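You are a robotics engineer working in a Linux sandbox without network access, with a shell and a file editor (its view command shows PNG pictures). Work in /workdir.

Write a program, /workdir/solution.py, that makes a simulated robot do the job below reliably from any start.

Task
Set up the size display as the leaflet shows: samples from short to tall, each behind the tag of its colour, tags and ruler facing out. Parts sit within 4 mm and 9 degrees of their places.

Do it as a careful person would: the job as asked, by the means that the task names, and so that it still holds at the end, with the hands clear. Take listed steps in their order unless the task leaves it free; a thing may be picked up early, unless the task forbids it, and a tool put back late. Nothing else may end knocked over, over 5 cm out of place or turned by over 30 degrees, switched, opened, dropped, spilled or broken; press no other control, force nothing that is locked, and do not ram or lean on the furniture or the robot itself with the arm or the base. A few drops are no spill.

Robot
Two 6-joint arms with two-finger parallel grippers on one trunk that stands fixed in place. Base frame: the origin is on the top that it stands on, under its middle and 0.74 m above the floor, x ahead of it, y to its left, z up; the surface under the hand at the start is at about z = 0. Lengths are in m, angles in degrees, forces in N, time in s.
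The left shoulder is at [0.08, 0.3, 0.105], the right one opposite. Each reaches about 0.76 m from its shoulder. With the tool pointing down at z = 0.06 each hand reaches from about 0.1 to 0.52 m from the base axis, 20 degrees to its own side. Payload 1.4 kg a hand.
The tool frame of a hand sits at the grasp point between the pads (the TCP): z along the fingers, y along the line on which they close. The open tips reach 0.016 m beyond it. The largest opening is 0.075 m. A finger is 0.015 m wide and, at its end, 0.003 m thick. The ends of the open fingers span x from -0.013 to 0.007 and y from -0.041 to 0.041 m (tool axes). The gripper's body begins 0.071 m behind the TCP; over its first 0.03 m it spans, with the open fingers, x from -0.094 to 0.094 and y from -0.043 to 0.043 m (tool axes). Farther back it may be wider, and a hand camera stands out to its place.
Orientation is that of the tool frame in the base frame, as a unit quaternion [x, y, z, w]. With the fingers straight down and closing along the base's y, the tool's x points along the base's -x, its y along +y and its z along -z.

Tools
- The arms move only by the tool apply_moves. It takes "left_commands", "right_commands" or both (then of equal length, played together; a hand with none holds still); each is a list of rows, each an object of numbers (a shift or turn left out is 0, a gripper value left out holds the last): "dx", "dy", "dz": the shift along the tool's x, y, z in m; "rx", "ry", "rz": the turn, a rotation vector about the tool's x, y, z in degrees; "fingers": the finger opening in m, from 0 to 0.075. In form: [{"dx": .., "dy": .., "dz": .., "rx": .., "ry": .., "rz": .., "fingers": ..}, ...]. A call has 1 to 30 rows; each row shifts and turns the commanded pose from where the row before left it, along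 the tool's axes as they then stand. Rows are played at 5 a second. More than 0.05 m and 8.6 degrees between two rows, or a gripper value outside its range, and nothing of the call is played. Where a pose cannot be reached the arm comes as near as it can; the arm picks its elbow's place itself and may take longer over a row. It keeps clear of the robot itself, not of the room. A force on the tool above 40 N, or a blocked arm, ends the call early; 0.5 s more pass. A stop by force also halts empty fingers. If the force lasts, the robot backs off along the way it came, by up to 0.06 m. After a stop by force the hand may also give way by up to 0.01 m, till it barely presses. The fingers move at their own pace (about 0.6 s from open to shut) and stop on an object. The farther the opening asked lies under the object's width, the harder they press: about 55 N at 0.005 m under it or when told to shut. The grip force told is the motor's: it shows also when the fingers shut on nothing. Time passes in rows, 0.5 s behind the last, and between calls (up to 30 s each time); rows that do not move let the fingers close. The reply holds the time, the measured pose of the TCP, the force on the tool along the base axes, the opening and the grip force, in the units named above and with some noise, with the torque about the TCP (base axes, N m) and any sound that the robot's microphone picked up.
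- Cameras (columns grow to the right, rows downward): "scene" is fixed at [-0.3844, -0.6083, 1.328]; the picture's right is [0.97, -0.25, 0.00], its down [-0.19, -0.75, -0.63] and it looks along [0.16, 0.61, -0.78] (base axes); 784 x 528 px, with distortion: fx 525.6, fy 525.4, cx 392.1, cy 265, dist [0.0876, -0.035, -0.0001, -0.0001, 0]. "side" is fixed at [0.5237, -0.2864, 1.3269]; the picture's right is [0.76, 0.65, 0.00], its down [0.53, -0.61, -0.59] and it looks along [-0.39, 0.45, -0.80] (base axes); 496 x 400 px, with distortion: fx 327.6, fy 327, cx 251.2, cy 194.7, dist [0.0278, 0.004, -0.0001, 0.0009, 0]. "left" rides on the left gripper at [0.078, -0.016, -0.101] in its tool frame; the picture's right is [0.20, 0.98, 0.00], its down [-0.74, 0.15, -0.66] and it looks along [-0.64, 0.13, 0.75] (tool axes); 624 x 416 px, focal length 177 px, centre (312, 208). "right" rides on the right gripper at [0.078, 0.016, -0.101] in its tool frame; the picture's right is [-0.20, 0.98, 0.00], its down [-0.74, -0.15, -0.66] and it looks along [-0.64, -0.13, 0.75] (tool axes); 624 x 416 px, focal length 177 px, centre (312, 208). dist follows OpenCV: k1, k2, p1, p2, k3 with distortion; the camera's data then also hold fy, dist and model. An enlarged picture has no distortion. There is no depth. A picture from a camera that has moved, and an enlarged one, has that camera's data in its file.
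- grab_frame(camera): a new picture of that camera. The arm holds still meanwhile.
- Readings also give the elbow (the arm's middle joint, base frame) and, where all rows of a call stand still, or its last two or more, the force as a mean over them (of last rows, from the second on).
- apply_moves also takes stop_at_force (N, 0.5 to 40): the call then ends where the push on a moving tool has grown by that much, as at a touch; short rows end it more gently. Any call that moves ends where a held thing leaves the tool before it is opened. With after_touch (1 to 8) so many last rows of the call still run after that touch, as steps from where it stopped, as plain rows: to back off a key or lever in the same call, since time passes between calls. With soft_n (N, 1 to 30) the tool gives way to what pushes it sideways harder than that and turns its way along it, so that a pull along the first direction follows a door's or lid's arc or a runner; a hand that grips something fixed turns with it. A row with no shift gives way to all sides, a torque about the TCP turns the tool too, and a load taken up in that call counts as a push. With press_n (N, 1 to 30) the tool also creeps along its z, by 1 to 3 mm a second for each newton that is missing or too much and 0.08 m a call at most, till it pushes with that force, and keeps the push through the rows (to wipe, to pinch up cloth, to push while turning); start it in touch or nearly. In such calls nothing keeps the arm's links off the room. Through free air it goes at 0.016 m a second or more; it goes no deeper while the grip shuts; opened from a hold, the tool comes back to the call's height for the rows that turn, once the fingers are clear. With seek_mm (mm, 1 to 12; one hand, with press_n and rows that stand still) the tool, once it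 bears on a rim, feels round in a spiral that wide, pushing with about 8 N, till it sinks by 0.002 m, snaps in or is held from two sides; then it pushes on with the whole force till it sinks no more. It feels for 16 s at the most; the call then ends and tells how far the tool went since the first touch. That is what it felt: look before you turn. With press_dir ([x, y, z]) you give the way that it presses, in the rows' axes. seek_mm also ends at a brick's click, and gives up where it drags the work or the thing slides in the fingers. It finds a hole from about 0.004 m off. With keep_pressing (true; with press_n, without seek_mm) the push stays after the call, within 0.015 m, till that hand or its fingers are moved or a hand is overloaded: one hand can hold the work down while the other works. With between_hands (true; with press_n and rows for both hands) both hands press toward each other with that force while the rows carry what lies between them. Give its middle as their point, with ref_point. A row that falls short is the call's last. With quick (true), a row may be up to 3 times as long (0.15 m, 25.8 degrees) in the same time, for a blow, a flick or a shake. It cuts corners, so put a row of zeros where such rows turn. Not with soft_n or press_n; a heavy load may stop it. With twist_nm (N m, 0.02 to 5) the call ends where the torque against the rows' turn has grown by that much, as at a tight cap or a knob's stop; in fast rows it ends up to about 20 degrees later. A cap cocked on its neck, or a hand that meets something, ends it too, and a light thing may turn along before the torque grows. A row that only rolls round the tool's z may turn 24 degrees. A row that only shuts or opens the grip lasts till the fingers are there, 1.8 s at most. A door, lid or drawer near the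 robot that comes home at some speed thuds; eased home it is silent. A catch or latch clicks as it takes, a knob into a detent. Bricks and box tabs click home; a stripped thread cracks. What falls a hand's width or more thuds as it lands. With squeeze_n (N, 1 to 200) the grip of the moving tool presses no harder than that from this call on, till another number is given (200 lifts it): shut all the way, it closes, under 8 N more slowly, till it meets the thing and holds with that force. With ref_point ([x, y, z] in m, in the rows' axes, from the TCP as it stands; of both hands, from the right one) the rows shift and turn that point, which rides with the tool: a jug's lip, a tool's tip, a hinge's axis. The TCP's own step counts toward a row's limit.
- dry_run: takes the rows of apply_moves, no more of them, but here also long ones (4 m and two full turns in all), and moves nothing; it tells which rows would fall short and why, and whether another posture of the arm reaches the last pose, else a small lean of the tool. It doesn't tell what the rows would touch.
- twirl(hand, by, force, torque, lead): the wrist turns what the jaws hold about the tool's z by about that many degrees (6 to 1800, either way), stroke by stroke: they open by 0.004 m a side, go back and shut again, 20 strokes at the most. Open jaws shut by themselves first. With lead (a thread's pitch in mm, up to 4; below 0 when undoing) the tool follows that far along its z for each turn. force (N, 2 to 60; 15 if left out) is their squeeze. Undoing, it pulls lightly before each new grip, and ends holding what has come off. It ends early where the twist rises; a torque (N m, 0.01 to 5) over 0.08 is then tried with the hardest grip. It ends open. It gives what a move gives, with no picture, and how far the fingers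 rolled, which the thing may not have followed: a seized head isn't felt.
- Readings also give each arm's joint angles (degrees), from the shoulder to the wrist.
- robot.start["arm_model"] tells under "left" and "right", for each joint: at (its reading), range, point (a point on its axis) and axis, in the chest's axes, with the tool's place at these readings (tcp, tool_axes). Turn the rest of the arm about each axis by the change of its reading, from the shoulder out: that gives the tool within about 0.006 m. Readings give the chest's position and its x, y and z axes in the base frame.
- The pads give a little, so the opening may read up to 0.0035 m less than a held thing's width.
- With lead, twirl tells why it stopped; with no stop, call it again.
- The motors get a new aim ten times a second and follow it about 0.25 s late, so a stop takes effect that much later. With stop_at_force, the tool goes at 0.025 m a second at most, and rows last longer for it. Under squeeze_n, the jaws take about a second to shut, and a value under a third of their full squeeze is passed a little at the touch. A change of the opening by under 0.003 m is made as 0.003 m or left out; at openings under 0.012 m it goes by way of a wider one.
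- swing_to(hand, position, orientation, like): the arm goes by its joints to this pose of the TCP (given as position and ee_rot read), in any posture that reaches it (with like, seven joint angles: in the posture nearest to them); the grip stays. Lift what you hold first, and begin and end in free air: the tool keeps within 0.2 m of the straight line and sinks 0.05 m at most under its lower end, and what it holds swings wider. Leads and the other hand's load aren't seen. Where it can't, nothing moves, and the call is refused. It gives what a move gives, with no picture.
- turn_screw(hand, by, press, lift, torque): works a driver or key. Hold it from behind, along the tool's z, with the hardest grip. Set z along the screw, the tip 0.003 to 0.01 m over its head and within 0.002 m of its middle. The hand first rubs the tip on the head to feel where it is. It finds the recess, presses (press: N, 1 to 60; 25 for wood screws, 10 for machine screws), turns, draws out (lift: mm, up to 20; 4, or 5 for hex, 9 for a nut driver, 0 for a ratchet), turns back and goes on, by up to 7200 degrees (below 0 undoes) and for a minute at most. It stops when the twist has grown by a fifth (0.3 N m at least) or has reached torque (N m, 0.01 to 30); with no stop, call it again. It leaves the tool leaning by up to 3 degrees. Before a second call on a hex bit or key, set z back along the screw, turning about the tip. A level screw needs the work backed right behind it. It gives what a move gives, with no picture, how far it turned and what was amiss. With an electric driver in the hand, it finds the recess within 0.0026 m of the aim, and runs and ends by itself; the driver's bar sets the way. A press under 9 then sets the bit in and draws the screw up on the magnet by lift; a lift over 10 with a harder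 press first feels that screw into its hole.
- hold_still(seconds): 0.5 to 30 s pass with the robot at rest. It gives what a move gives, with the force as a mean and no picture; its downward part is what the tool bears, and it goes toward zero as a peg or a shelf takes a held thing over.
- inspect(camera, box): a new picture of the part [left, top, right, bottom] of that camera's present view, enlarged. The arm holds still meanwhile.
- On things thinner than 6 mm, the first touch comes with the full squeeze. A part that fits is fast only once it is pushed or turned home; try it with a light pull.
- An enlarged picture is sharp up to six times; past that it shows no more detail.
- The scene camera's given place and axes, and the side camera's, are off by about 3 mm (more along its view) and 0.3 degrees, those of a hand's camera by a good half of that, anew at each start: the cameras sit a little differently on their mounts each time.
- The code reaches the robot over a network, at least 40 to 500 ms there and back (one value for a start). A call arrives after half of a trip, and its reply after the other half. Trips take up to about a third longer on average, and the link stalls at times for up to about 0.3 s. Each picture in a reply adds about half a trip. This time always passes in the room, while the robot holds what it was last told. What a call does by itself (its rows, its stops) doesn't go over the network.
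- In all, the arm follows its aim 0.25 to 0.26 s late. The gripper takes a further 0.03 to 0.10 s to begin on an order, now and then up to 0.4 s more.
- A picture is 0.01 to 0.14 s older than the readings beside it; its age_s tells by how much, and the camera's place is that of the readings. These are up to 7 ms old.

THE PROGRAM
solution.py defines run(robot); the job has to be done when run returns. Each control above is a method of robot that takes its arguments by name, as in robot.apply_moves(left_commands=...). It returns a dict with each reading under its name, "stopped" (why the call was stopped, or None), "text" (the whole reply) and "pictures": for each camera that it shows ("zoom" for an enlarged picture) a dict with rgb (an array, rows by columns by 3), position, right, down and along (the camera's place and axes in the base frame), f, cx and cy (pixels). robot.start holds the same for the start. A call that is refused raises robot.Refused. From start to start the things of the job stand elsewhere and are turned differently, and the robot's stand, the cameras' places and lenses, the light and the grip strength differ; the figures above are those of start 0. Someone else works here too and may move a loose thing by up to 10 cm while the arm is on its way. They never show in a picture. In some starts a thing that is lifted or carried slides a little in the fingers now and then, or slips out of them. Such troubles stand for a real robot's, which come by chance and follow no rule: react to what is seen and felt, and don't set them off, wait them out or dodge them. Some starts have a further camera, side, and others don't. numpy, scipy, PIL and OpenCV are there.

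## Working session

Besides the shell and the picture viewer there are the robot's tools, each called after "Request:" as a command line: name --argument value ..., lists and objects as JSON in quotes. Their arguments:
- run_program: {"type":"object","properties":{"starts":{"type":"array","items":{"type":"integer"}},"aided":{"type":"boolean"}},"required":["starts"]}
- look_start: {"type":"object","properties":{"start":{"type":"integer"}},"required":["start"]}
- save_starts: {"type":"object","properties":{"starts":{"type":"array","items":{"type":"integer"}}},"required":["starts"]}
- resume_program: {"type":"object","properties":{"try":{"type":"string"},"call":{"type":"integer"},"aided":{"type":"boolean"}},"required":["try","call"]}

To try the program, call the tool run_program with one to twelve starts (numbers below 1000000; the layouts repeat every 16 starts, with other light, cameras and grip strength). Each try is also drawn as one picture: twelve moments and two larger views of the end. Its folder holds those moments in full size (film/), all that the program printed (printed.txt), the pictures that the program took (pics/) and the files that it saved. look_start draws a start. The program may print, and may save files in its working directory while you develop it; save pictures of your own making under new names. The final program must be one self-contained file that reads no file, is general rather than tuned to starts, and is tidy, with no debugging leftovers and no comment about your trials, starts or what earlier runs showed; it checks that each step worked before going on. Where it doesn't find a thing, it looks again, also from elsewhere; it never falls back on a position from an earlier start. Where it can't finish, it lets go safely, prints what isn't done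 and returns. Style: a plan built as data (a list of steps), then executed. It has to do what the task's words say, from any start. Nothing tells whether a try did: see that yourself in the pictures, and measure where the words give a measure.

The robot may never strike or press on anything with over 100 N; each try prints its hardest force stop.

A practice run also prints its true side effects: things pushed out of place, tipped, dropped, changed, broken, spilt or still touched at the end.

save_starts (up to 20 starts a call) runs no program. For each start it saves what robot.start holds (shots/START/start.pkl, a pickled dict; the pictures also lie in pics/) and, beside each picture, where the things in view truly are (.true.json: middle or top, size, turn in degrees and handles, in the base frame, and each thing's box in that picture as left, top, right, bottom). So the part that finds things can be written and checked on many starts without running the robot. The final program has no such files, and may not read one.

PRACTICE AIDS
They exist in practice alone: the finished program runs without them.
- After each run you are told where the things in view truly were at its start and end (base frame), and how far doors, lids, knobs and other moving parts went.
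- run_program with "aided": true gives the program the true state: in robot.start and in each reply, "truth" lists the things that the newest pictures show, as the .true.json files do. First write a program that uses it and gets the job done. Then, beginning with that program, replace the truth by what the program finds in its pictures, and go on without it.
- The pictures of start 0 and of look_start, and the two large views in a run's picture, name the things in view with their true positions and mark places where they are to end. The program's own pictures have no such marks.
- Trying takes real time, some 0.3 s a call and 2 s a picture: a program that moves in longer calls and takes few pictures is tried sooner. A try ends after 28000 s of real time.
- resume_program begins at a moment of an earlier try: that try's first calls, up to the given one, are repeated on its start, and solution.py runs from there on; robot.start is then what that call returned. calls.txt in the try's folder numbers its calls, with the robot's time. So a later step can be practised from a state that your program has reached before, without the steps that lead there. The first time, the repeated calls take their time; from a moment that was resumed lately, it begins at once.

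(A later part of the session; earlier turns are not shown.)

```bash
cd /workdir; cat src/60_planner.py
```

```text
# ---------------------------------------------------------------- keeping clear

# Balls (x, y, z, radius) that cover the upper arm, the forearm and the wrist, each in its own frame.
ARM_BALLS = [np.array(balls) * MM for balls in (
    [(x, 0, z, 29) for z in range(60, 280, 30) for x in (-8, 16)],
    [(0, 0, 0, 40), (25, 0, 35, 36)] + [(x, 0, 60, 34) for x in range(55, 250, 32)],
    [(0, 0, 0, 38), (0, 0, -74, 34), (38, 0, -74, 35), (25, 0, -35, 32)])]
# For a finger: z, some x, the radius, and how far the middle lies behind the pad (mm).
FINGER_BALLS = [(13, (1, 6), 3, 1.5), (3, (-9, -2, 5), 3.5, 2), (-9, (-19, -6, 5), 4.5, 3), (-22, (-30, -12, 3), 7, 6),
                (-37, (-46, -28, -12, 2), 10, 9), (-58, (-86, -65, -44, -23, -2), 14, 13)]
BODY_BALLS = ([(x, y, -84, 16) for x in (-80, -61, -42, -23, -4) for y in (-28, 0, 28)]
              + [(-44, 0, z, 36) for z in (-115, -150, -185)])
CAMERA_BALLS = [(15, -3, -115, 14), (40, -8, -115, 15), (60, -13, -113, 15), (80, -18, -112, 22)]     # left hand
FIXTURES = [Thing("arm's foot", Shape([Block(90, 230, 0, 30, 0)]), shift(0.06, 0.3 * side)) for side in SIDES.values()]
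FIXTURES.append(Thing("mast", Shape([Rod(30, 0, 900, 0), Rod(55, 0, 100, 0)]), np.eye(4)))
LEAST_GAP, TRAVEL_GAP = 2 * MM, 22 * MM
JOINT_REACH = np.array([0.35, 0.35, 0.3, 0.22, 0.17, 0.1])      # how far a turn of each joint moves the hand


def joint_distance(a, b):
    return norm((a - b) * JOINT_REACH)


def nearest_ways(ways, targets):
    """For each target, the way whose last stop is nearest to it, and that stop."""
    stops = np.array([way[-1] for way in ways])
    nearest = joint_distance(targets[:, None], stops).argmin(1)
    return [ways[k] for k in nearest], stops[nearest]


def hand_balls(side, opening):
    fingers = [(x, s * (opening / 2 / MM + behind), z, radius)
               for z, xs, radius, behind in FINGER_BALLS for x in xs for s in (-1, 1)]
    return np.vstack([fingers, BODY_BALLS, np.multiply(CAMERA_BALLS, [1, side, 1, 1])]) * MM


class Room:
    """The space in which an arm moves while the other is parked, with its fingers at some opening and perhaps a load.

    The arm stays above the floor, and keeps the margin from all things on top of the usual gaps.
    """

    def __init__(self, scene, arm, opening, load=None, ignore=(), floor=0.0, margin=0.0):
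        self.scene, self.arm, self.floor, self.margin = scene, arm, floor, margin
        self.hand = hand_balls(arm.side, opening)
        if load is not None:
            self.hand = np.vstack([self.hand, np.pad(load, ((0, 0), (0, 1)))])
        self.things = scene.others(*ignore)
        for other in (other for other in scene.arms if other is not arm):
            upper, fore, _, tool = other.true_links(other.parked)
            self.things += [Thing("arm", UPPER_ARM, upper, 15 * MM), Thing("arm", FOREARM, fore @ shift(0.12), 15 * MM),
                            Thing("arm", Shape([Block(220, 100, -250, 20, 0)]), tool, 15 * MM),
                            Thing("arm", Shape([Rod(70, -105, 45, 0)]), other.foot, 15 * MM)]

    def gaps(self, q):
        """For each joint position, the gaps to the bench, the clutter, the robot itself and each thing."""
        groups = ARM_BALLS + [self.hand]
        centres = np.concatenate([apply(frame, balls[:, :3]) for frame, balls in zip(self.arm.true_links(q), groups)], 1)
        radii = np.concatenate([balls[:, 3] for balls in groups])
        gaps = [(centres[..., Z] - radii).min(1) - self.floor, (self.scene.clutter_distance(centres) - radii).min(1) - self.margin,
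                self.body_gap(q)]
        for thing in self.things:
            corners = apply(thing.pose, thing.shape.corners)
            middle = corners.mean(0)
            near = norm(centres - middle) < norm(corners - middle).max() + 0.08 + self.margin
            gap = np.ones(near.shape)
            if near.any():
                gap[near] = thing.distance(centres[near])
            gaps.append((gap - radii).min(1) - thing.berth - self.margin)
        return np.stack(gaps, -1)

    def body_gap(self, q):
        """The gap to the robot itself. Round a barred position, all that come as near to the body are ruled out."""
        gap = drawn = np.minimum(self.drawn_gap(q), self.drawn_gap(q + self.arm.error[OFFSET]))
        for barred in self.arm.barred:
            away, limit = joint_distance(q, barred), min(self.drawn_gap(barred[None])[0], 12 * MM)
            gap = np.min([gap, away - 8 * MM, np.maximum(drawn - limit, away - 50 * MM)], axis=0)
        return gap

    def drawn_gap(self, q):
        """The shapes of the robot are drawn with room to spare, so the hand may enter them a little."""
        upper, _, _, tool = links(q)
        frames = [(UPPER_ARM, upper @ shift(0.004)), (SHOULDER, turn(Z, q[:, 0]) @ shift(0.016))]
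        frames += [(thing.shape, inv(self.arm.foot) @ thing.pose) for thing in FIXTURES]
        return 5 * MM + np.min([(shape.distance(apply(inv(frame) @ tool, self.hand[:, :3])) - self.hand[:, 3]).min(1)
                                for shape, frame in frames], axis=0)

    def risk(self, q):
        """A cost that grows as gaps narrow and joints near their ends; infinite where the arm can't be."""
        flat = q.reshape(-1, 6)
        cost = np.full(len(flat), np.inf)
        reached = np.isfinite(flat).all(-1)
        if reached.any():
            gaps = self.gaps(flat[reached])
            ends = np.exp(-np.minimum(flat - LOWEST, HIGHEST - flat)[reached] / (3 * DEG)).sum(-1)
            cost[reached] = np.where(gaps.min(-1) > LEAST_GAP, np.exp(-np.maximum(gaps, 0) / (6 * MM)).sum(-1) + ends, np.inf)
        return cost.reshape(q.shape[:-1])

    def route(self, goal):
        """Joint positions that lead to the goal, or None. Trees of random steps grow from both ends till they meet."""
        ends = np.array([self.arm.read, goal])
        tips, tight = self.arm.tool(ends)[:, :3, 3], self.gaps(ends).min(-1) - 1.5 * MM

        def progress(a, b):
            """How much of each step from a to b is clear; only near the ends may the gaps be narrow."""
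            counts = (joint_distance(a, b) / (9 * MM)).astype(int) + 2
            step, t = np.repeat(np.arange(len(a)), counts), np.concatenate([np.arange(1, n + 1) / n for n in counts])
            q = a[step] + t[:, None] * (b - a)[step]
            away = norm(self.arm.tool(q)[:, None, :3, 3] - tips)
            blocked = self.gaps(q).min(-1) < np.minimum(TRAVEL_GAP, (tight + 0.15 * away).min(-1))
            share = np.ones(len(a))
            np.minimum.at(share, step[blocked], (t - 1 / counts[step])[blocked])
            return share

        def shortened(way):
            first, second = np.triu_indices(len(way), 1)
            cost = np.zeros((len(way),) * 2)
            cost[first, second] = (joint_distance(way[first], way[second]) + 0.02) * (
                (progress(way[first], way[second]) == 1) | (second == first + 1))
            before, kept = dijkstra(cost, indices=0, return_predecessors=True)[1], [len(way) - 1]
            while kept[0]:
                kept.insert(0, before[kept[0]])
            return way[kept]

        if progress(ends[:1], ends[1:])[0] == 1:
            return ends[1:]
        trees = [[ends[:1]], [ends[1:]]]      # each entry is the way from the tree's end to one of its tips
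        for attempt in range(40):
            own, other = trees[attempt % 2], trees[1 - attempt % 2]
            targets = ends[0] + np.clip(RANDOM.uniform(-0.3, 1.3, (30, 1)), 0, 1) * (goal - ends[0])
            targets += RANDOM.normal(size=(30, 6)) * min(0.03 + 0.008 * attempt, 0.2) / JOINT_REACH
            targets = np.clip(targets, LOWEST + 2 * DEG, HIGHEST - 2 * DEG)
            ways, starts = nearest_ways(own, targets)
            share = progress(starts, targets)
            grown = [np.vstack([way, start + t * (0.8 if t < 1 else 1) * (target - start)])
                     for way, start, target, t in zip(ways, starts, targets, share) if t > 0]
            if not grown:
                continue
            own += grown
            reached = np.array([way[-1] for way in grown])
            ways, starts = nearest_ways(other, reached)
            joined = [np.vstack([a, b[::-1]]) for a, b, t in zip(grown, ways, progress(reached, starts)) if t == 1]
            if joined:
                way = shortened(min(joined, key=lambda way: joint_distance(way[:-1], way[1:]).sum())[::1 - attempt % 2 * 2])
                return shortened(np.insert(way, range(1, len(way)), (way[:-1] + way[1:]) / 2, axis=0))[1:]
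        return None

    def climb(self):
        """Go straight up out of a narrow place, as far as nothing is in the way; tells whether that was of use."""
        path = self.arm.solve(line(self.arm.tool(self.arm.read), UP * 0.08, 17))
        path = path[np.isfinite(path.cumsum(0)).all(-1)]
        gaps = self.gaps(path).min(-1) if len(path) else np.zeros(1)
        clear = np.cumprod(gaps > min(gaps[0], 0) - 2 * LEAST_GAP)
        stop = np.argmax(np.minimum(gaps, TRAVEL_GAP) * clear)
        self.arm.rise(stop * 5 * MM)
        return stop > 0

    def go(self, goal):
        if np.isnan(goal).any():
            raise Failed(f"the {self.arm.hand} arm cannot reach")
        self.arm.anchor()
        for _ in range(4):
            with suppress(Barred):
                if (way := self.route(goal)) is not None:
                    return self.arm.travel(way)
                if not self.climb():
                    break
        raise Failed(f"the {self.arm.hand} arm has no clear way")

    def vantage(self, points, near, far, used=()):
        """A roomy joint position, unlike the used ones, from which the camera has a slanting view of the points."""
        middle, count = points.mean(0), 3000
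        spots = middle + RANDOM.uniform([-far, -far, max(self.floor, 0.05) + self.margin], [far, far, 0.24], (count, 3))
        q = self.arm.solve(standing(*spots.T[:2], RANDOM.uniform(-np.pi, np.pi, count), spots[:, Z])
                           @ turn(Y, RANDOM.uniform(-55, 35, count) * DEG) @ TOOL_DOWN)
        q = q[np.isfinite(q).all(-1) & (spots[:, X] > 0.1)]
        cameras = self.arm.tool(q) @ self.arm.mount()
        rays = middle - cameras[:, :3, 3]
        slant, ahead = np.arccos(-unit(rays)[:, Z]), np.sum(unit(rays) * cameras[:, :3, Z], -1)
        q = q[(norm(rays) > near) & (norm(rays) < far) & (slant > 25 * DEG) & (slant < 58 * DEG) & (ahead > 0.75)][:120]
        best = (0.0, None)
        for position in q[self.gaps(q).min(-1) > 30 * MM] if len(q) else ():
            view = View(self.arm, q=position)
            seen = view.inside(view.project(points), 10) & ~view.hidden(points, self.things)
            fresh = min([joint_distance(position, other) for other in used] + [0.3])
            best = max(best, (seen.mean() ** 2 * fresh, position), key=lambda pair: pair[0])
        return best[1]


def line(tool, way, count=5):
    """Tool frames from this one on along a straight way."""
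    return shift(*np.linspace(np.zeros(3), way, count).T) @ tool


# ---------------------------------------------------------------- choosing a grip

PAD = shift(z=6 * MM)       # the middle of the pads' touch, in the tool's frame
BETWEEN_PADS = np.array([1, 0, 1, 0, 1, 0])     # the parts of a twist that the shut pads leave free; they square up the rest
TIP = np.array([(0, 0, 16), (8, 0, 16), (-13, 0, 3)]) * MM
SPARE = 16 * MM             # how much wider than a part the fingers open
HOVER = 16 * MM             # how high over its holder a part comes and goes
INSET = 4.5 * MM            # how far from a seat's wall a leaning part comes down, and how deep it dips


@dataclass
class Grip:
    arm: Arm
    tool: np.ndarray        # the tool's frame in the part's
    width: float
    cost: float = 0.0

    def is_shut_on_part(self):
        return abs(self.arm.width - self.width + 1 * MM) < min(4 * MM, self.width / 2)


def variants(shape):
    """The turns about its axis that leave a part looking the same."""
    count = shape.turns or 24
    return turn(Z, np.arange(count) * 2 * np.pi / count)


def spare_grips(shape, tool, tilt, by_edges):
    """Other places for a grip of this tilt, for a part that has fallen over or is hard to get at."""
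    if by_edges and abs(tilt) > 35:     # with the fingertips just clear of a top on which it lies flat
        balls, side = hand_balls(1, 0.0)[:2 * len(FINGER_BALLS[0][1])], np.sign(tool[Y, Z])
        beyond = (side * apply(tool, balls[:, :3])[:, Y] + balls[:, 3]).max() - shape.solids[0].half[Y]
        flat = shift(y=-side * (beyond + LEAST_GAP + 1 * MM)) @ tool
        return [flat] + [shape.turned(Y, way * np.pi / 2) @ flat for way in (-1, 1) if shape is not RULER and abs(tilt) % 16 == 8]
    if shape.turns == 1 and not by_edges and abs(tilt) < 60:
        return [shift(x * MM, 0, 4 * MM) @ tool for x in (-8, 0, 8)]
    if shape is PLINTH and abs(tilt) < 60:      # at its edges, and from any side
        places = [turn(Y, (more - tilt) * DEG) @ TOOL_DOWN for more in (0, 4)]
        places = [shift(*shape.middle - place[:3, Z] * [7 * MM, 0, 3 * MM]) @ place @ shift(*-TIP[:2].mean(0)) for place in places]
        return [shape.turned(axis, quarters * np.pi / 2) @ place for place in places
                for axis, quarters in ((Y, 0), (Y, 1), (Y, 2), (Y, 3), (X, 1), (X, 3))]
    return []


@cache
def grips_of(shape):
    """Tool frames for holding a part, the part's width between the pads for each, and how awkward it is."""
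    yaws = np.arange(0, 360, 90) if shape.turns == 1 else [0]
    rows = []
    for height, yaw, tilt in itertools.product(shape.holds, yaws, range(-128, 129, 8)):
        by_edges = shape.turns == 1 and yaw % 180 == 90
        crosswise = abs(tilt) > 45 and shape.turns != 1     # nearer the tips, so that a lying part can be taken
        tool = turn(Z, yaw * DEG) @ turn(Y, -tilt * DEG) @ TOOL_DOWN @ inv(PAD) @ shift(z=-5 * MM * crosswise)
        tool[Z, 3] += height * MM - apply(tool, TIP)[:, Z].min()
        for place in [tool] * (abs(tilt) <= 80 or not shape.turns) + spare_grips(shape, tool, tilt, by_edges):
            width = 2 * (0.1 - shape.distance(apply(place @ PAD, [0, 0.1, 0])))
            if shape.turns:
                width = np.ptp(shape.corners @ place[:3, Y])
            balls = hand_balls(1, width + SPARE)
            if (shape.distance(apply(place, balls[:, :3])) - balls[:, 3]).min() > 5 * MM:
                rows.append((place, round(width, 4), (tilt / 70) ** 2 + by_edges + 2 * (place is not tool)))
    return [np.array(column) for column in zip(*rows)]


def way_out(scene, arm, part, pose, tool, width):
    """The risk of the best straight way for the open hand to leave a part at this pose, and that way."""
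    room, best = Room(scene, arm, width + SPARE, ignore=[part]), (np.inf, None)
    part = Thing(part.name, part.shape, pose)
    room.things.append(part)
    shut = hand_balls(arm.side, 0.0)
    across = unit(tool[:3, X] * [1, 1, 0])
    for way in (-tool[:3, Z], UP, unit(UP + across), unit(UP - across), across, -across):
        for length in (0.03, 0.045, 0.06, 0.08):
            if (part.distance(apply(tool, shut[:, :3]) + way * length) - shut[:, 3]).min() > 12 * MM:
                risks = room.risk(arm.solve(line(tool, way * length)))
                best = min(best, (risks.mean() + 2 * risks[-1] + 3 * length, way * length), key=lambda pair: pair[0])
                break
    return best


def view_cost(tools, arm, pose):
    """The hand's camera should see a place neither from the side nor from straight above."""
    slant = np.arccos(unit((tools @ arm.mount())[..., :3, 3] - pose[:3, 3])[..., Z])
    return (np.maximum(slant - 55 * DEG, 0) / (20 * DEG)) ** 2 + (np.maximum(20 * DEG - slant, 0) / (30 * DEG)) ** 2


def station_costs(scene, arm, part, seat, tools, widths):
    """What it costs to hold a part in this seat and to lift it from there, for each grip and variant."""
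    frames = seat.pose @ variants(part.shape) @ tools[:, None]
    q = arm.solve(np.stack([frames, shift(z=seat.depth + HOVER) @ frames]))
    q[:, ~np.isfinite(q).all((0, -1)) | (frames[..., Z, Z] > 0.2)] = np.nan
    costs = np.zeros(frames.shape[:2])
    for width in np.unique(widths):
        alike = widths == width
        costs[alike] = Room(scene, arm, width + SPARE, ignore=[part]).risk(q[:, alike]).sum(0)
        if width < SPARE:     # the open fingers might straddle a thin neighbour, and take it along
            costs[alike] += Room(scene, arm, 0.0, ignore=[part]).risk(q[0, alike]) / 2
    return costs + view_cost(frames, arm, seat.pose)


@dataclass
class Entry:
    """A leaning way into a seat: the toe, the lowest point of the part's foot, dips in first and is drawn to the wall."""
    seat: Seat
    toe: np.ndarray
    inset: np.ndarray       # how far from the wall the toe comes down
    slant: np.ndarray       # the lean, as a rotation vector

    def pose(self, height, inset=1.0):
        """The leaning part's pose, with the toe at this height over the seat's rim."""
        toe = self.toe + inset * self.inset + UP * (self.seat.depth + height)
        return self.seat.pose @ twist(np.r_[toe, self.slant]) @ shift(*-self.toe)


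def entries_of(shape, seat):
    """The ways to lean a part into a seat, each with a cost that grows as the lean gets smaller."""
    foot = shape.solids[0]
    if not shape.turns:
        return [(Entry(seat, out * foot.radius, -out * INSET, np.cross(UP, out) * slope * DEG), cost)
                for slope, cost in ((18, 0), (13, 0.4), (8, 1)) for out in Rod.spokes(np.arange(8) * np.pi / 4)]
    if shape.turns == 4:
        return [(Entry(seat, out * foot.half, -out * INSET, np.cross(UP, out) * slope * DEG), cost)
                for slope, cost in ((9, 0), (6, 0.4), (4, 1)) for out in np.array(list(itertools.product((-1, 1), (-1, 1), [0])))]
    return [(Entry(seat, out * foot.half, -out * INSET, np.cross(UP, out) * slope * DEG), cost)
            for slope, cost in ((13, 0), (10, 0.4), (7, 1.2)) for out in np.array([(-1, 0, 0), (1, 0, 0)])]


def choose_entry(scene, part, grip, seat, turns, margin=0.0):
    """The cost of the best entry with the part in one of these turns about its axis, and that entry."""
    entries, costs = zip(*(pair for turned in turns
                           for pair in entries_of(part.shape, Seat(seat.holder, seat.local @ turned, seat.depth))))
    tools = np.array([[entry.pose(HOVER), entry.pose(-INSET, 0), entry.seat.pose] for entry in entries]) @ grip.tool
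    q = grip.arm.solve(tools)
    q[~np.isfinite(q).all((1, 2))] = np.nan
    skin = part.shape.skin[part.shape.skin[:, Z] > seat.depth + 8 * MM]
    room = Room(scene, grip.arm, grip.width, apply(inv(grip.tool), skin), [part], margin=margin)
    costs = costs + room.risk(q).mean(1) + view_cost(tools[:, 0], grip.arm, seat.pose)
    return costs.min(), entries[costs.argmin()]


def choose_grip(scene, part, start, seat):
    """The best grip for carrying a part from one seat to another, or None."""
    tools, widths, awkward = grips_of(part.shape)
    options = []
    for arm in scene.arms:
        first, last = (station_costs(scene, arm, part, station, tools, widths) for station in (start, seat))
        costs = first + (last.min(1) + awkward)[:, None]
        for k, variant in zip(*np.unravel_index(np.argsort(costs, None)[:40], costs.shape)):
            options.append((costs[k, variant], arm, k, variant, last[k].argmin()))
    grips = []
    for cost, arm, k, *turned in sorted(options, key=lambda option: option[0]):
        if np.isinf(cost) or len(grips) == 6:
            break
        first, last = variants(part.shape)[turned]
        grip = Grip(arm, first @ tools[k], widths[k], cost)
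        grip.cost += way_out(scene, arm, part, start.pose, start.pose @ grip.tool, grip.width)[0]
        grip.cost += way_out(scene, arm, part, seat.pose, seat.pose @ last @ tools[k], grip.width)[0]
        if np.isfinite(grip.cost) and seat.depth:
            grip.cost += choose_entry(scene, part, grip, seat, [last @ inv(first)])[0]
        if np.isfinite(grip.cost):
            grips.append(grip)
    return min(grips, key=lambda grip: grip.cost, default=None)


def choose_stop(scene, part, start, seat, stops):
    """The grip and the stop with which the cheapest way to the seat begins, if the part is taken anew at each stop."""
    tools, widths, awkward = grips_of(part.shape)
    stations, grips = [start, seat, *stops], {}
    costs = np.array([np.concatenate([station_costs(scene, arm, part, station, tools, widths).min(1) + awkward / 2
                                      for arm in scene.arms]) for station in stations])
    moves = np.array([(costs + row).min(1) for row in costs]) + 10
    while len(grips) < 40:
        onward, way = dijkstra(moves.T, indices=1, return_predecessors=True)[1], [0]
        if onward[0] < 0:
            break
        while way[-1] != 1:
            way.append(onward[way[-1]])
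        for a, b in itertools.pairwise(way):
            if (a, b) not in grips:
                grips[a, b] = choose_grip(scene, part, stations[a], stations[b])
            if not grips[a, b]:
                moves[a, b] = np.inf
                break
        else:
            return grips[0, way[1]], stations[way[1]]
    return None
```

```bash
cd /workdir; cat src/70_worker.py
```

```text
# ---------------------------------------------------------------- the skills

SLIPS = [PAD @ turn(Y, swung * DEG) @ inv(PAD) @ shift(z=slid * MM) for swung in (0, -12, 12, -26, 26) for slid in (0, 7)]
SLIPS += [shift(x * slid * MM, 0, z * slid * MM) for x, z, _ in Rod.spokes(np.arange(8) * np.pi / 4) for slid in (6, 12)]


def around(thing, room):
    """The corners of a box round a thing."""
    return np.vstack([apply(thing.pose, thing.shape.corners) + room * np.array(way) for way in np.vstack([np.eye(3), -np.eye(3)])])


@dataclass
class Load:
    """A part that is in a hand, the seat that it is meant for, and how often it has missed that."""
    part: Thing
    grip: Grip
    seat: Seat
    held: np.ndarray        # its pose in the tool when it was taken, or last seen to have slid
    misses: int = 0

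    def measure(self, view, things):
        """Correct how the part sits in the hand: it may have slid or swung between the pads."""
        def fit_from(start, doubt=1.0):
            spread = spread_in(start, [2 * MM * doubt, 1 * MM, 2 * MM * doubt, 0.6 * DEG, 1.5 * DEG * doubt ** 2, 0.8 * DEG])
            return fit(self.part.shape, [view], view.tool @ start, spread, things, 6 * MM * doubt, lenient=True)

        def squared(pose):
            return twist(untwist(pose @ inv(self.held)) * BETWEEN_PADS) @ self.held

        first, latest = fit_from(self.held), squared(inv(self.grip.tool))
        seen = best_of(first, [fit_from(latest)], 1.1)
        if seen.support < 0.85:
            rough = sorted((fit_from(slip @ latest, 1.5) for slip in SLIPS), key=lambda other: -other.worth)
            others = [fit_from(squared(inv(view.tool) @ other.pose)) for other in rough[:3]]
            seen = best_of(seen, [other for other in others if other.support > 0.72], 1.35)
        print("   held", round(seen.support, 2), seen.count, untwist(inv(view.tool) @ seen.pose @ inv(self.held)) / U, seen is first, round(first.support, 2))  # dbg
        if seen.support > 0.4 and seen.count >= 12:
            self.grip.tool = inv(seen.pose) @ view.tool
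            if seen is not first:
                self.held = squared(inv(self.grip.tool))


class Worker:
    def __init__(self, robot):
        self.arms = [Arm(robot, hand) for hand in SIDES]
        self.scene, self.load = None, None
        self.arm = self.arms[0]     # the one that is out over the bench

    # Getting about

    def room(self, arm, **limits):
        if self.load and self.load.grip.arm is arm:
            return Room(self.scene, arm, arm.width, apply(inv(self.load.grip.tool), self.load.part.shape.skin), **limits)
        return Room(self.scene, arm, arm.opening, **limits)

    def park(self, **limits):
        if joint_distance(self.arm.read, self.arm.parked) > 0.02:
            self.room(self.arm, **limits).go(self.arm.parked)

    def use(self, arm):
        if arm is not self.arm:
            self.park()
            self.arm = arm

    def walk_round(self, arm, points, near, far, count, **limits):
        """Stop at several places from which the arm's camera sees these points."""
        self.use(arm)
        room, used = self.room(arm, **limits), []
        with suppress(Failed):
            arm.rise(TRAVEL_GAP - room.gaps(arm.read[None])[0, 0])
        for _ in range(count):
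            q = room.vantage(points, near, far, used)
            if q is not None:
                used.append(q)
                with suppress(Failed):
                    room.go(q)
                    yield

    def nearest_arm(self, thing):
        return min(self.arms, key=lambda arm: norm((arm.foot - thing.pose)[:3, 3]))

    # Looking

    def sweep(self, yaws):
        """Views of the whole bench from both hands, high above it."""
        views = []
        for arm in self.arms:
            for way in (1, -1):
                for yaw in yaws[::way]:
                    arm.travel([raised(yaw * arm.side, -15 * way * arm.side, 90 * way * arm.side)])
                    views += [look(arm), zoom(arm, (0, 0, 312, 208)), zoom(arm, (312, 0, 624, 208))]
            arm.travel([arm.parked])
        return views

    def survey(self):
        """Find the things. Views of the board, from afar and then from ever nearer, tell the arms' errors."""
        for arm in self.arms:
            arm.rise(0.03)
            arm.travel([raised(arm.read[0] / DEG)], fingers=0.012)
        views = self.sweep(range(-80, 101, 30))
        for arm in self.arms:
            arm.gains = whiteness([view.rgb for view in views[::3] if view.arm is arm])
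        try:
            pose = find_board(views)
        except Failed:
            views += self.sweep(range(-65, 86, 30))
            pose = find_board(views)
        self.scene = Scene(self.arms, views, pose)
        for margin in (25 * MM, 0.0):
            board, things = self.scene.board, self.scene.others(self.scene.board)
            top = apply(board.pose, [row[0] for row in BOARD.rims[::5]])
            for arm in self.arms:
                views += [look(arm, around(board, 0.02)) for _ in self.walk_round(arm, top, 0.17, 0.3 + 2 * margin, 4, margin=margin)]
                self.park(margin=margin)
            pose = calibrate(views, board.pose, 12 * MM, things=things, roam=True)
            self.scene = Scene(self.arms, views, calibrate(views, pose, 5 * MM, things=things))
        self.settle_doubts()

    def views_round(self, thing, radius):
        """Ever more views, three at least, of all within the radius of a thing. The arm keeps above its height."""
        middle = apply(thing.pose, thing.shape.corners.mean(0))
        ring = middle + Rod.spokes(np.arange(8) * np.pi / 4) * (radius + thing.shape.radius)
        top = max(apply(inner.pose, inner.shape.corners)[:, Z].max() for inner in self.scene.with_contents(thing))
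        arm, views = self.load.grip.arm if self.load else self.nearest_arm(thing), []
        for _ in self.walk_round(arm, np.vstack([middle, (middle + ring) / 2]), 0.16 + radius / 2, 0.27 + radius / 2, 5, floor=min(top, 0.1)):
            views.append(look(arm, np.vstack([ring, around(thing, 0.02)])))
            if len(views) >= 3:
                yield views

    def examine(self, part, glimpse):
        """Take a close look at what may be a lost part; tells whether it is."""
        views = self.views_round(Thing(part.name, part.shape, glimpse), 0.03)
        return any(self.scene.identify(part, glimpse, some) for some in itertools.islice(views, 2))

    def seek(self, thing, radius=0.13):
        """Look for a lost thing round the place where it was. A part that is not found there is forgotten."""
        if not thing.shape.holds:
            return any(self.scene.find_holder(thing, views, radius) for views in self.views_round(thing, radius))
        self.scene.things = self.scene.others(thing)
        near, tried = norm((GRID - thing.pose[:3, 3])[..., :2]) < radius + thing.shape.height / 2, []
        for views in itertools.islice(self.views_round(thing, radius), 0, None, 2):
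            for glimpse in [seen.pose for seen in self.scene.glimpses(thing.shape, views, rests(thing.shape), near, 2)] + [thing.pose]:
                if all(norm(apply(glimpse, thing.shape.middle) - middle) > 0.02 for middle in tried):
                    tried.append(apply(glimpse, thing.shape.middle))
                    if self.examine(thing, glimpse):
                        return True
        return False

    def settle_doubts(self):
        """Take a closer look at the glimpses of parts that are still missing."""
        for part in list(self.scene.doubts):
            if self.scene.missing(part.shape):
                self.scene.doubts.remove(part)
                self.examine(part, part.pose)

    def look_again(self, name, shape):
        """Search all over the bench, from new places, for a missing part."""
        self.park()
        views = self.sweep(np.arange(-75, 96, 28) + RANDOM.uniform(-5, 5))
        self.scene.doubts = [Thing(name, shape, seen.pose) for seen in self.scene.glimpses(shape, views, rests(shape), True, 5)]
        self.settle_doubts()

    def in_hand(self):
        if not self.load:
            return []
        self.load.part.pose = self.load.grip.arm.tool() @ inv(self.load.grip.tool)
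        return [self.load.part]

    def look_round(self):
        """A wide view, in which everything has to be where it was."""
        view = look(self.arm)
        self.scene.watch(view, self.in_hand())
        return view

    def measure(self, thing, view, reach, up, tilt, least=0.5):
        """The pose of a resting thing in a near view. The low things that stand in it help to tell."""
        group = [inner for inner in self.scene.with_contents(thing) if inner is thing or inner.shape.height < 0.05]
        spread = sliding(thing.pose, reach, 6 * DEG if thing.shape.turns or lying(thing.pose) else 1e-4, up, tilt)
        others, is_part = self.scene.others(*group) + self.in_hand(), bool(thing.shape.holds)
        lenient = thing.shape not in TAGS.values()      # by its edges alone, an empty slot would pass for a tag
        fits = [fit(Group(group), [view], thing.pose @ shift(x), spread, others, reach, lenient=lenient)
                for x in ((0,) if is_part else (0, -6 * MM, 6 * MM))]
        seen = best_of(fits[0], fits[1:], 1.1)
        print("   see", thing.name, round(seen.support, 2), seen.count, untwist(inv(thing.pose) @ seen.pose) / U, [f is seen for f in fits].index(True))  # dbg
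        if seen.count < least * seen.sought or (is_part and seen.count < 12):
            raise Lost(thing)
        return seen.pose if seen.count >= 12 else thing.pose

    def relocate(self, thing, view, reach=10 * MM):
        """Correct the pose of a resting thing and its contents; gives how far it was off."""
        before = thing.pose
        self.scene.move(thing, self.measure(thing, view, reach, 1.3 * MM if thing.shape.holds else 3 * MM, 0.4 * DEG))
        return norm((thing.pose - before)[:3, 3])

    def measure_grip(self, view):
        if not self.load.grip.is_shut_on_part():
            raise Failed(f"the {self.load.part.name} slipped out of the fingers")
        self.load.measure(view, self.scene.things)

    def sight(self, seat):
        """Measure the seat's holder and the part in the hand in one picture."""
        place = Thing("seat", PLINTH, seat.pose)
        view = look(self.arm, np.vstack([around(self.in_hand()[0], 0.008), around(place, 0.04)]))
        self.measure_grip(view)
        self.relocate(seat.holder, view, 5 * MM)

    # Taking and placing

    def take(self, part, grip, seat):
        arm, opening = grip.arm, grip.width + SPARE
        holder = self.scene.holder_of(part)
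        self.use(arm)
        if arm.opening > opening:
            arm.set_fingers(opening)
        for _ in range(3):
            tool = part.pose @ grip.tool
            way = way_out(self.scene, arm, part, part.pose, tool, grip.width)[1]
            if way is None:
                raise Failed(f"there is no room to take the {part.name}")
            self.room(arm).go(arm.solve(shift(*way) @ tool))
            if arm.opening < opening:
                arm.set_fingers(opening)
            view = self.look_round()
            if holder and part.shape.turns == 1:
                off = self.relocate(holder, view)
                with suppress(Lost):
                    self.relocate(holder, look(arm, around(part, 0.05)), 4 * MM)
            else:
                off = self.relocate(part, look(arm, around(part, 0.025)))
            if off < 7 * MM:
                break
        tool, depth = part.pose @ grip.tool, self.scene.depth_of(part)
        try:
            arm.glide(shift(*way * 0.75) @ tool)
            arm.glide(shift(*way * 0.08) @ tool)
            arm.home_in(tool, PAD[:3, 3], 1.5 * MM)
            if part.shape.turns == 1 and lying(part.pose):      # the fingertips come down on the top that it lies on
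                arm.glide(shift(z=-5 * MM) @ tool, 0.015, PAD[:3, 3], -1 * UP)
            print("   land", untwist(inv(tool) @ arm.tool()) / U)  # dbg
            arm.set_fingers(0)
            print("   width", arm.width / MM, grip.width / MM)  # dbg
            if not grip.is_shut_on_part():
                raise Lost(part)
        except Failed:
            arm.set_fingers(opening)
            arm.glide(shift(*way) @ tool)
            raise
        grip.tool = grip.tool @ twist(untwist(inv(tool) @ arm.tool()) * BETWEEN_PADS)
        self.scene.things.remove(part)
        self.load = Load(part, grip, seat, inv(grip.tool))
        arm.rise(depth + HOVER)
        self.measure_grip(look(arm, around(self.in_hand()[0], 0.012)))

    def insert(self):
        """Dip the part's toe into the seat, draw it to the wall, stand the part up there and press it home. Gives its pose."""
        part, grip, arm = self.load.part, self.load.grip, self.arm
        for margin in (0, -2.5 * MM):
            cost, entry = choose_entry(self.scene, part, grip, self.load.seat, variants(part.shape), margin)
            if np.isfinite(cost):
                break
        else:
            raise Failed(f"there is no room to set the {part.name} in")
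        seat = entry.seat
        print("  entry", round(cost, 2), entry.toe / MM, entry.slant / DEG, "in tool", unit(entry.inset) @ grip.tool[:3, :3])  # dbg
        for _ in range(3):
            self.room(arm).go(arm.solve(entry.pose(HOVER) @ grip.tool))
            if self.relocate(seat.holder, self.look_round(), 12 * MM) < 8 * MM:
                break
        self.sight(seat)
        arm.glide(entry.pose(5 * MM) @ grip.tool)
        self.sight(seat)
        toe = apply(inv(grip.tool), entry.toe)
        wall = apply(entry.pose(0, 0), entry.toe)
        toward = -seat.pose[:3, :3] @ entry.inset / INSET
        firm = toward * (0.3 if seat.holder.shape is RACK else 1)     # the rack slides easily
        across = seat.pose[:3, Y] if part.shape.turns == 1 else unit(toward)

        def off():
            return apply(arm.tool(), toe) - wall

        def dbg(tag):  # dbg
            print("    ", tag, off() @ seat.pose[:3, :3] / MM, untwist(inv(seat.pose) @ arm.tool() @ inv(grip.tool))[3:] / DEG, (arm.aim - arm.read) / DEG)  # dbg

        def dip(aside):
            over = shift(*aside * across) @ entry.pose(1.5 * MM) @ grip.tool
            if aside:
                arm.glide(shift(z=1.5 * MM) @ over)
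            arm.home_in(over, toe, 0.7 * MM)
            dbg("over")  # dbg
            for _ in range(2):
                arm.nudge(toe, -UP * (off()[Z] + INSET + 0.5 * MM))
                dbg("dip ")  # dbg
                if off()[Z] < -2.5 * MM or abs(off() @ across - aside) > 2 * MM and part.shape.turns == 1:
                    break
            return off()[Z] < -2.5 * MM

        if not any(dip(aside * MM) for aside in (0, 1.2, -1.2)):
            raise Failed(f"the {part.name} missed its seat")
        arm.nudge(toe, (1 - off() @ toward / (toward @ toward * MM)) * MM * toward - UP * np.clip(off()[Z] + INSET, 0, 0.5 * MM))
        dbg("wall")  # dbg
        for _ in range(2):
            arm.sway(toe, 0.2 * across, 0.9 * firm)
            dbg("push")  # dbg
            if off() @ unit(toward) > -2 * MM:
                break
        home = seat.pose @ grip.tool
        arm.glide(shift(z=max(seat.depth + off()[Z] - 3 * MM, 0)) @ home, 0.015, toe, 1.1 * firm - 2 * UP)
        dbg("up  ")  # dbg
        arm.glide(home, 0.015, toe, -4 * UP)
        dbg("home")  # dbg
        if off()[Z] + seat.depth > 3.5 * MM or norm(off()[:2]) > 9 * MM:
            raise Failed(f"the {part.name} did not go in")
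        return seat.pose

    def costs_at(self, stop):
        """What it costs to put the part in the hand down there, for each variant. The fingertips may touch the top."""
        part, grip, lifted = self.load.part, self.load.grip, Seat(stop.holder, shift(z=4 * MM) @ stop.local, stop.depth)
        return station_costs(self.scene, grip.arm, part, lifted, grip.tool[None], np.array([grip.width]))[0]

    def set_down(self):
        """Put the part on the bare bench. Gives its pose."""
        part, grip, seat, arm = self.load.part, self.load.grip, self.load.seat, self.arm
        costs = self.costs_at(seat)
        if np.isinf(costs.min()):
            raise Failed(f"there is no room to set the {part.name} down")
        pose = seat.pose @ variants(part.shape)[costs.argmin()]
        self.room(arm).go(arm.solve(shift(z=HOVER) @ pose @ grip.tool))
        self.measure_grip(look(arm, around(self.in_hand()[0], 0.012)))
        arm.glide(pose @ grip.tool, 0.015, inv(grip.tool)[:3, 3], -3 * UP)
        return shift(*(self.in_hand()[0].pose - pose)[:2, 3]) @ pose

    def let_go(self, pose):
        """Leave the part in the hand at this pose, and draw back."""
        part, grip, arm = self.load.part, self.load.grip, self.arm
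        arm.play([arm.read, arm.read])
        arm.set_fingers(grip.width + SPARE)
        part.pose, self.load = pose, None
        tool = arm.tool(arm.read)
        way = way_out(self.scene, arm, part, pose, shift(z=2 * MM) @ tool, grip.width)[1]
        self.scene.things.append(part)
        arm.glide(shift(*UP * 0.03 if way is None else way) @ tool, 0.05)

    def place(self):
        """Bring the part to its seat, let go of it and look how it stands."""
        part, seat = self.load.part, self.load.seat
        self.let_go(self.insert() if seat.depth else self.set_down())
        if seat.depth:
            self.confirm(part, seat)
        else:
            self.relocate(part, look(self.arm, around(part, 0.04)))

    def confirm(self, part, seat):
        """Look whether a part is in its seat: from where the hand is, then from other sides."""
        pose, points = None, apply(part.pose, part.shape.skin[part.shape.skin[:, Z] > seat.depth])
        for _ in itertools.chain([None], self.walk_round(self.arm, points, 0.15, 0.25, 3)):
            view = look(self.arm, around(part, 0.04))
            with suppress(Lost):
                self.relocate(seat.holder, view, 6 * MM)
                pose = self.measure(part, view, 4 * MM, 3 * MM, 3 * DEG, 0.5 if part.shape.turns == 1 else 0.78)
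                if seat.has(Thing(part.name, part.shape, pose)):
                    break
        else:
            if pose is None:
                raise Lost(part)
            part.pose = pose
        if part.fallen and part.shape.turns == 1:
            views = [look(self.arm, around(part, 0.01)) for _ in self.walk_round(self.arm, points, 0.15, 0.25, 5)]
            part.pose = right_way_round(part.shape, views, part.pose, part.pose, self.scene.others(part))

    # Deciding

    def choose(self, parts, seat):
        """Which of these parts to take, the grip, and where to take it: to the seat or to a stop on the way."""
        parts = [part for part in parts if norm((part.pose - seat.pose)[:3, 3]) < 0.025] or parts
        starts = {part: Seat(BENCH, part.pose, self.scene.depth_of(part)) for part in parts}
        moves = [(part, grip, seat) for part in parts if (grip := choose_grip(self.scene, part, starts[part], seat))]
        if moves:
            return min(moves, key=lambda move: move[1].cost)
        for part in parts:
            if move := choose_stop(self.scene, part, starts[part], seat, self.scene.stops_for(part, seat)):
                return part, *move
        return None

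    def recover(self, trouble):
        """Get clear after something went wrong, and find what is lost."""
        print(f"Recovering, as {trouble}.")
        lost = trouble.thing if isinstance(trouble, Lost) else None
        with suppress(Failed):
            if self.load and not self.load.grip.is_shut_on_part():
                lost, self.load = self.in_hand()[0], None
                lost.pose = standing(*lost.pose[:2, 3], heading(lost.pose))
            if self.load:
                self.load.misses += 1
                rim = self.load.seat.pose[Z, 3] + self.load.seat.depth
                self.arm.rise(rim + HOVER - self.in_hand()[0].pose[Z, 3])
            if lost:
                self.seek(lost)

    def put_aside(self):
        """Put whatever is in the hand down where it can wait or, as a last resort, on what is right under it."""
        stops = self.scene.stops_for(self.load.part) if self.load else ()
        for stop in itertools.islice((stop for stop in stops if self.load and np.isfinite(self.costs_at(stop).min())), 12):
            try:
                self.load.seat = stop
                self.place()
            except Failed as trouble:
                self.recover(trouble)
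        for part in self.in_hand():
            skin = apply(part.pose, part.shape.skin)
            with suppress(Failed):
                self.arm.glide(shift(z=(relief(self.scene.things, skin) - skin[:, Z]).max()) @ self.arm.tool(self.arm.read), 0.015)
            self.let_go(self.in_hand()[0].pose)
            self.seek(part)

    def set_up(self, name, shape, seat, is_placed):
        """Get a part of this shape into the seat, in several attempts if need be."""
        trouble, searched = "it does not stay in its place", False
        for _ in range(12):
            try:
                if self.load and self.load.misses >= 3:
                    self.put_aside()
                if not self.load:
                    if any(seat.has(part) for part in self.scene.like(shape)):
                        return
                    parts = [part for part in self.scene.like(shape) if not is_placed(part)]
                    if not parts and not searched:
                        searched = True
                        self.look_again(name, shape)
                        continue
                    if not (move := self.choose(parts, seat)):
                        trouble = "it is out of reach" if parts else "it was not found"
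                        break
                    print("  take", move[0].name, move[0].pose[:3, 3] / MM, move[1].arm.hand, round(move[1].cost, 2), round(lean(move[1].tool @ TOOL_DOWN) / DEG), round(move[1].width / MM), move[2] is seat)  # dbg
                    self.take(*move)
                self.place()
            except Failed as failure:
                trouble = str(failure)
                self.recover(failure)
        self.put_aside()
        raise Failed(trouble)

    def review(self):
        """Look at the whole display from several sides, and find whatever has left its place."""
        board = self.scene.board
        for _ in self.walk_round(self.nearest_arm(board), around(board, 0.0)[:8], 0.22, 0.34, 3, margin=10 * MM):
            try:
                self.look_round()
            except Lost as trouble:
                self.recover(trouble)
```

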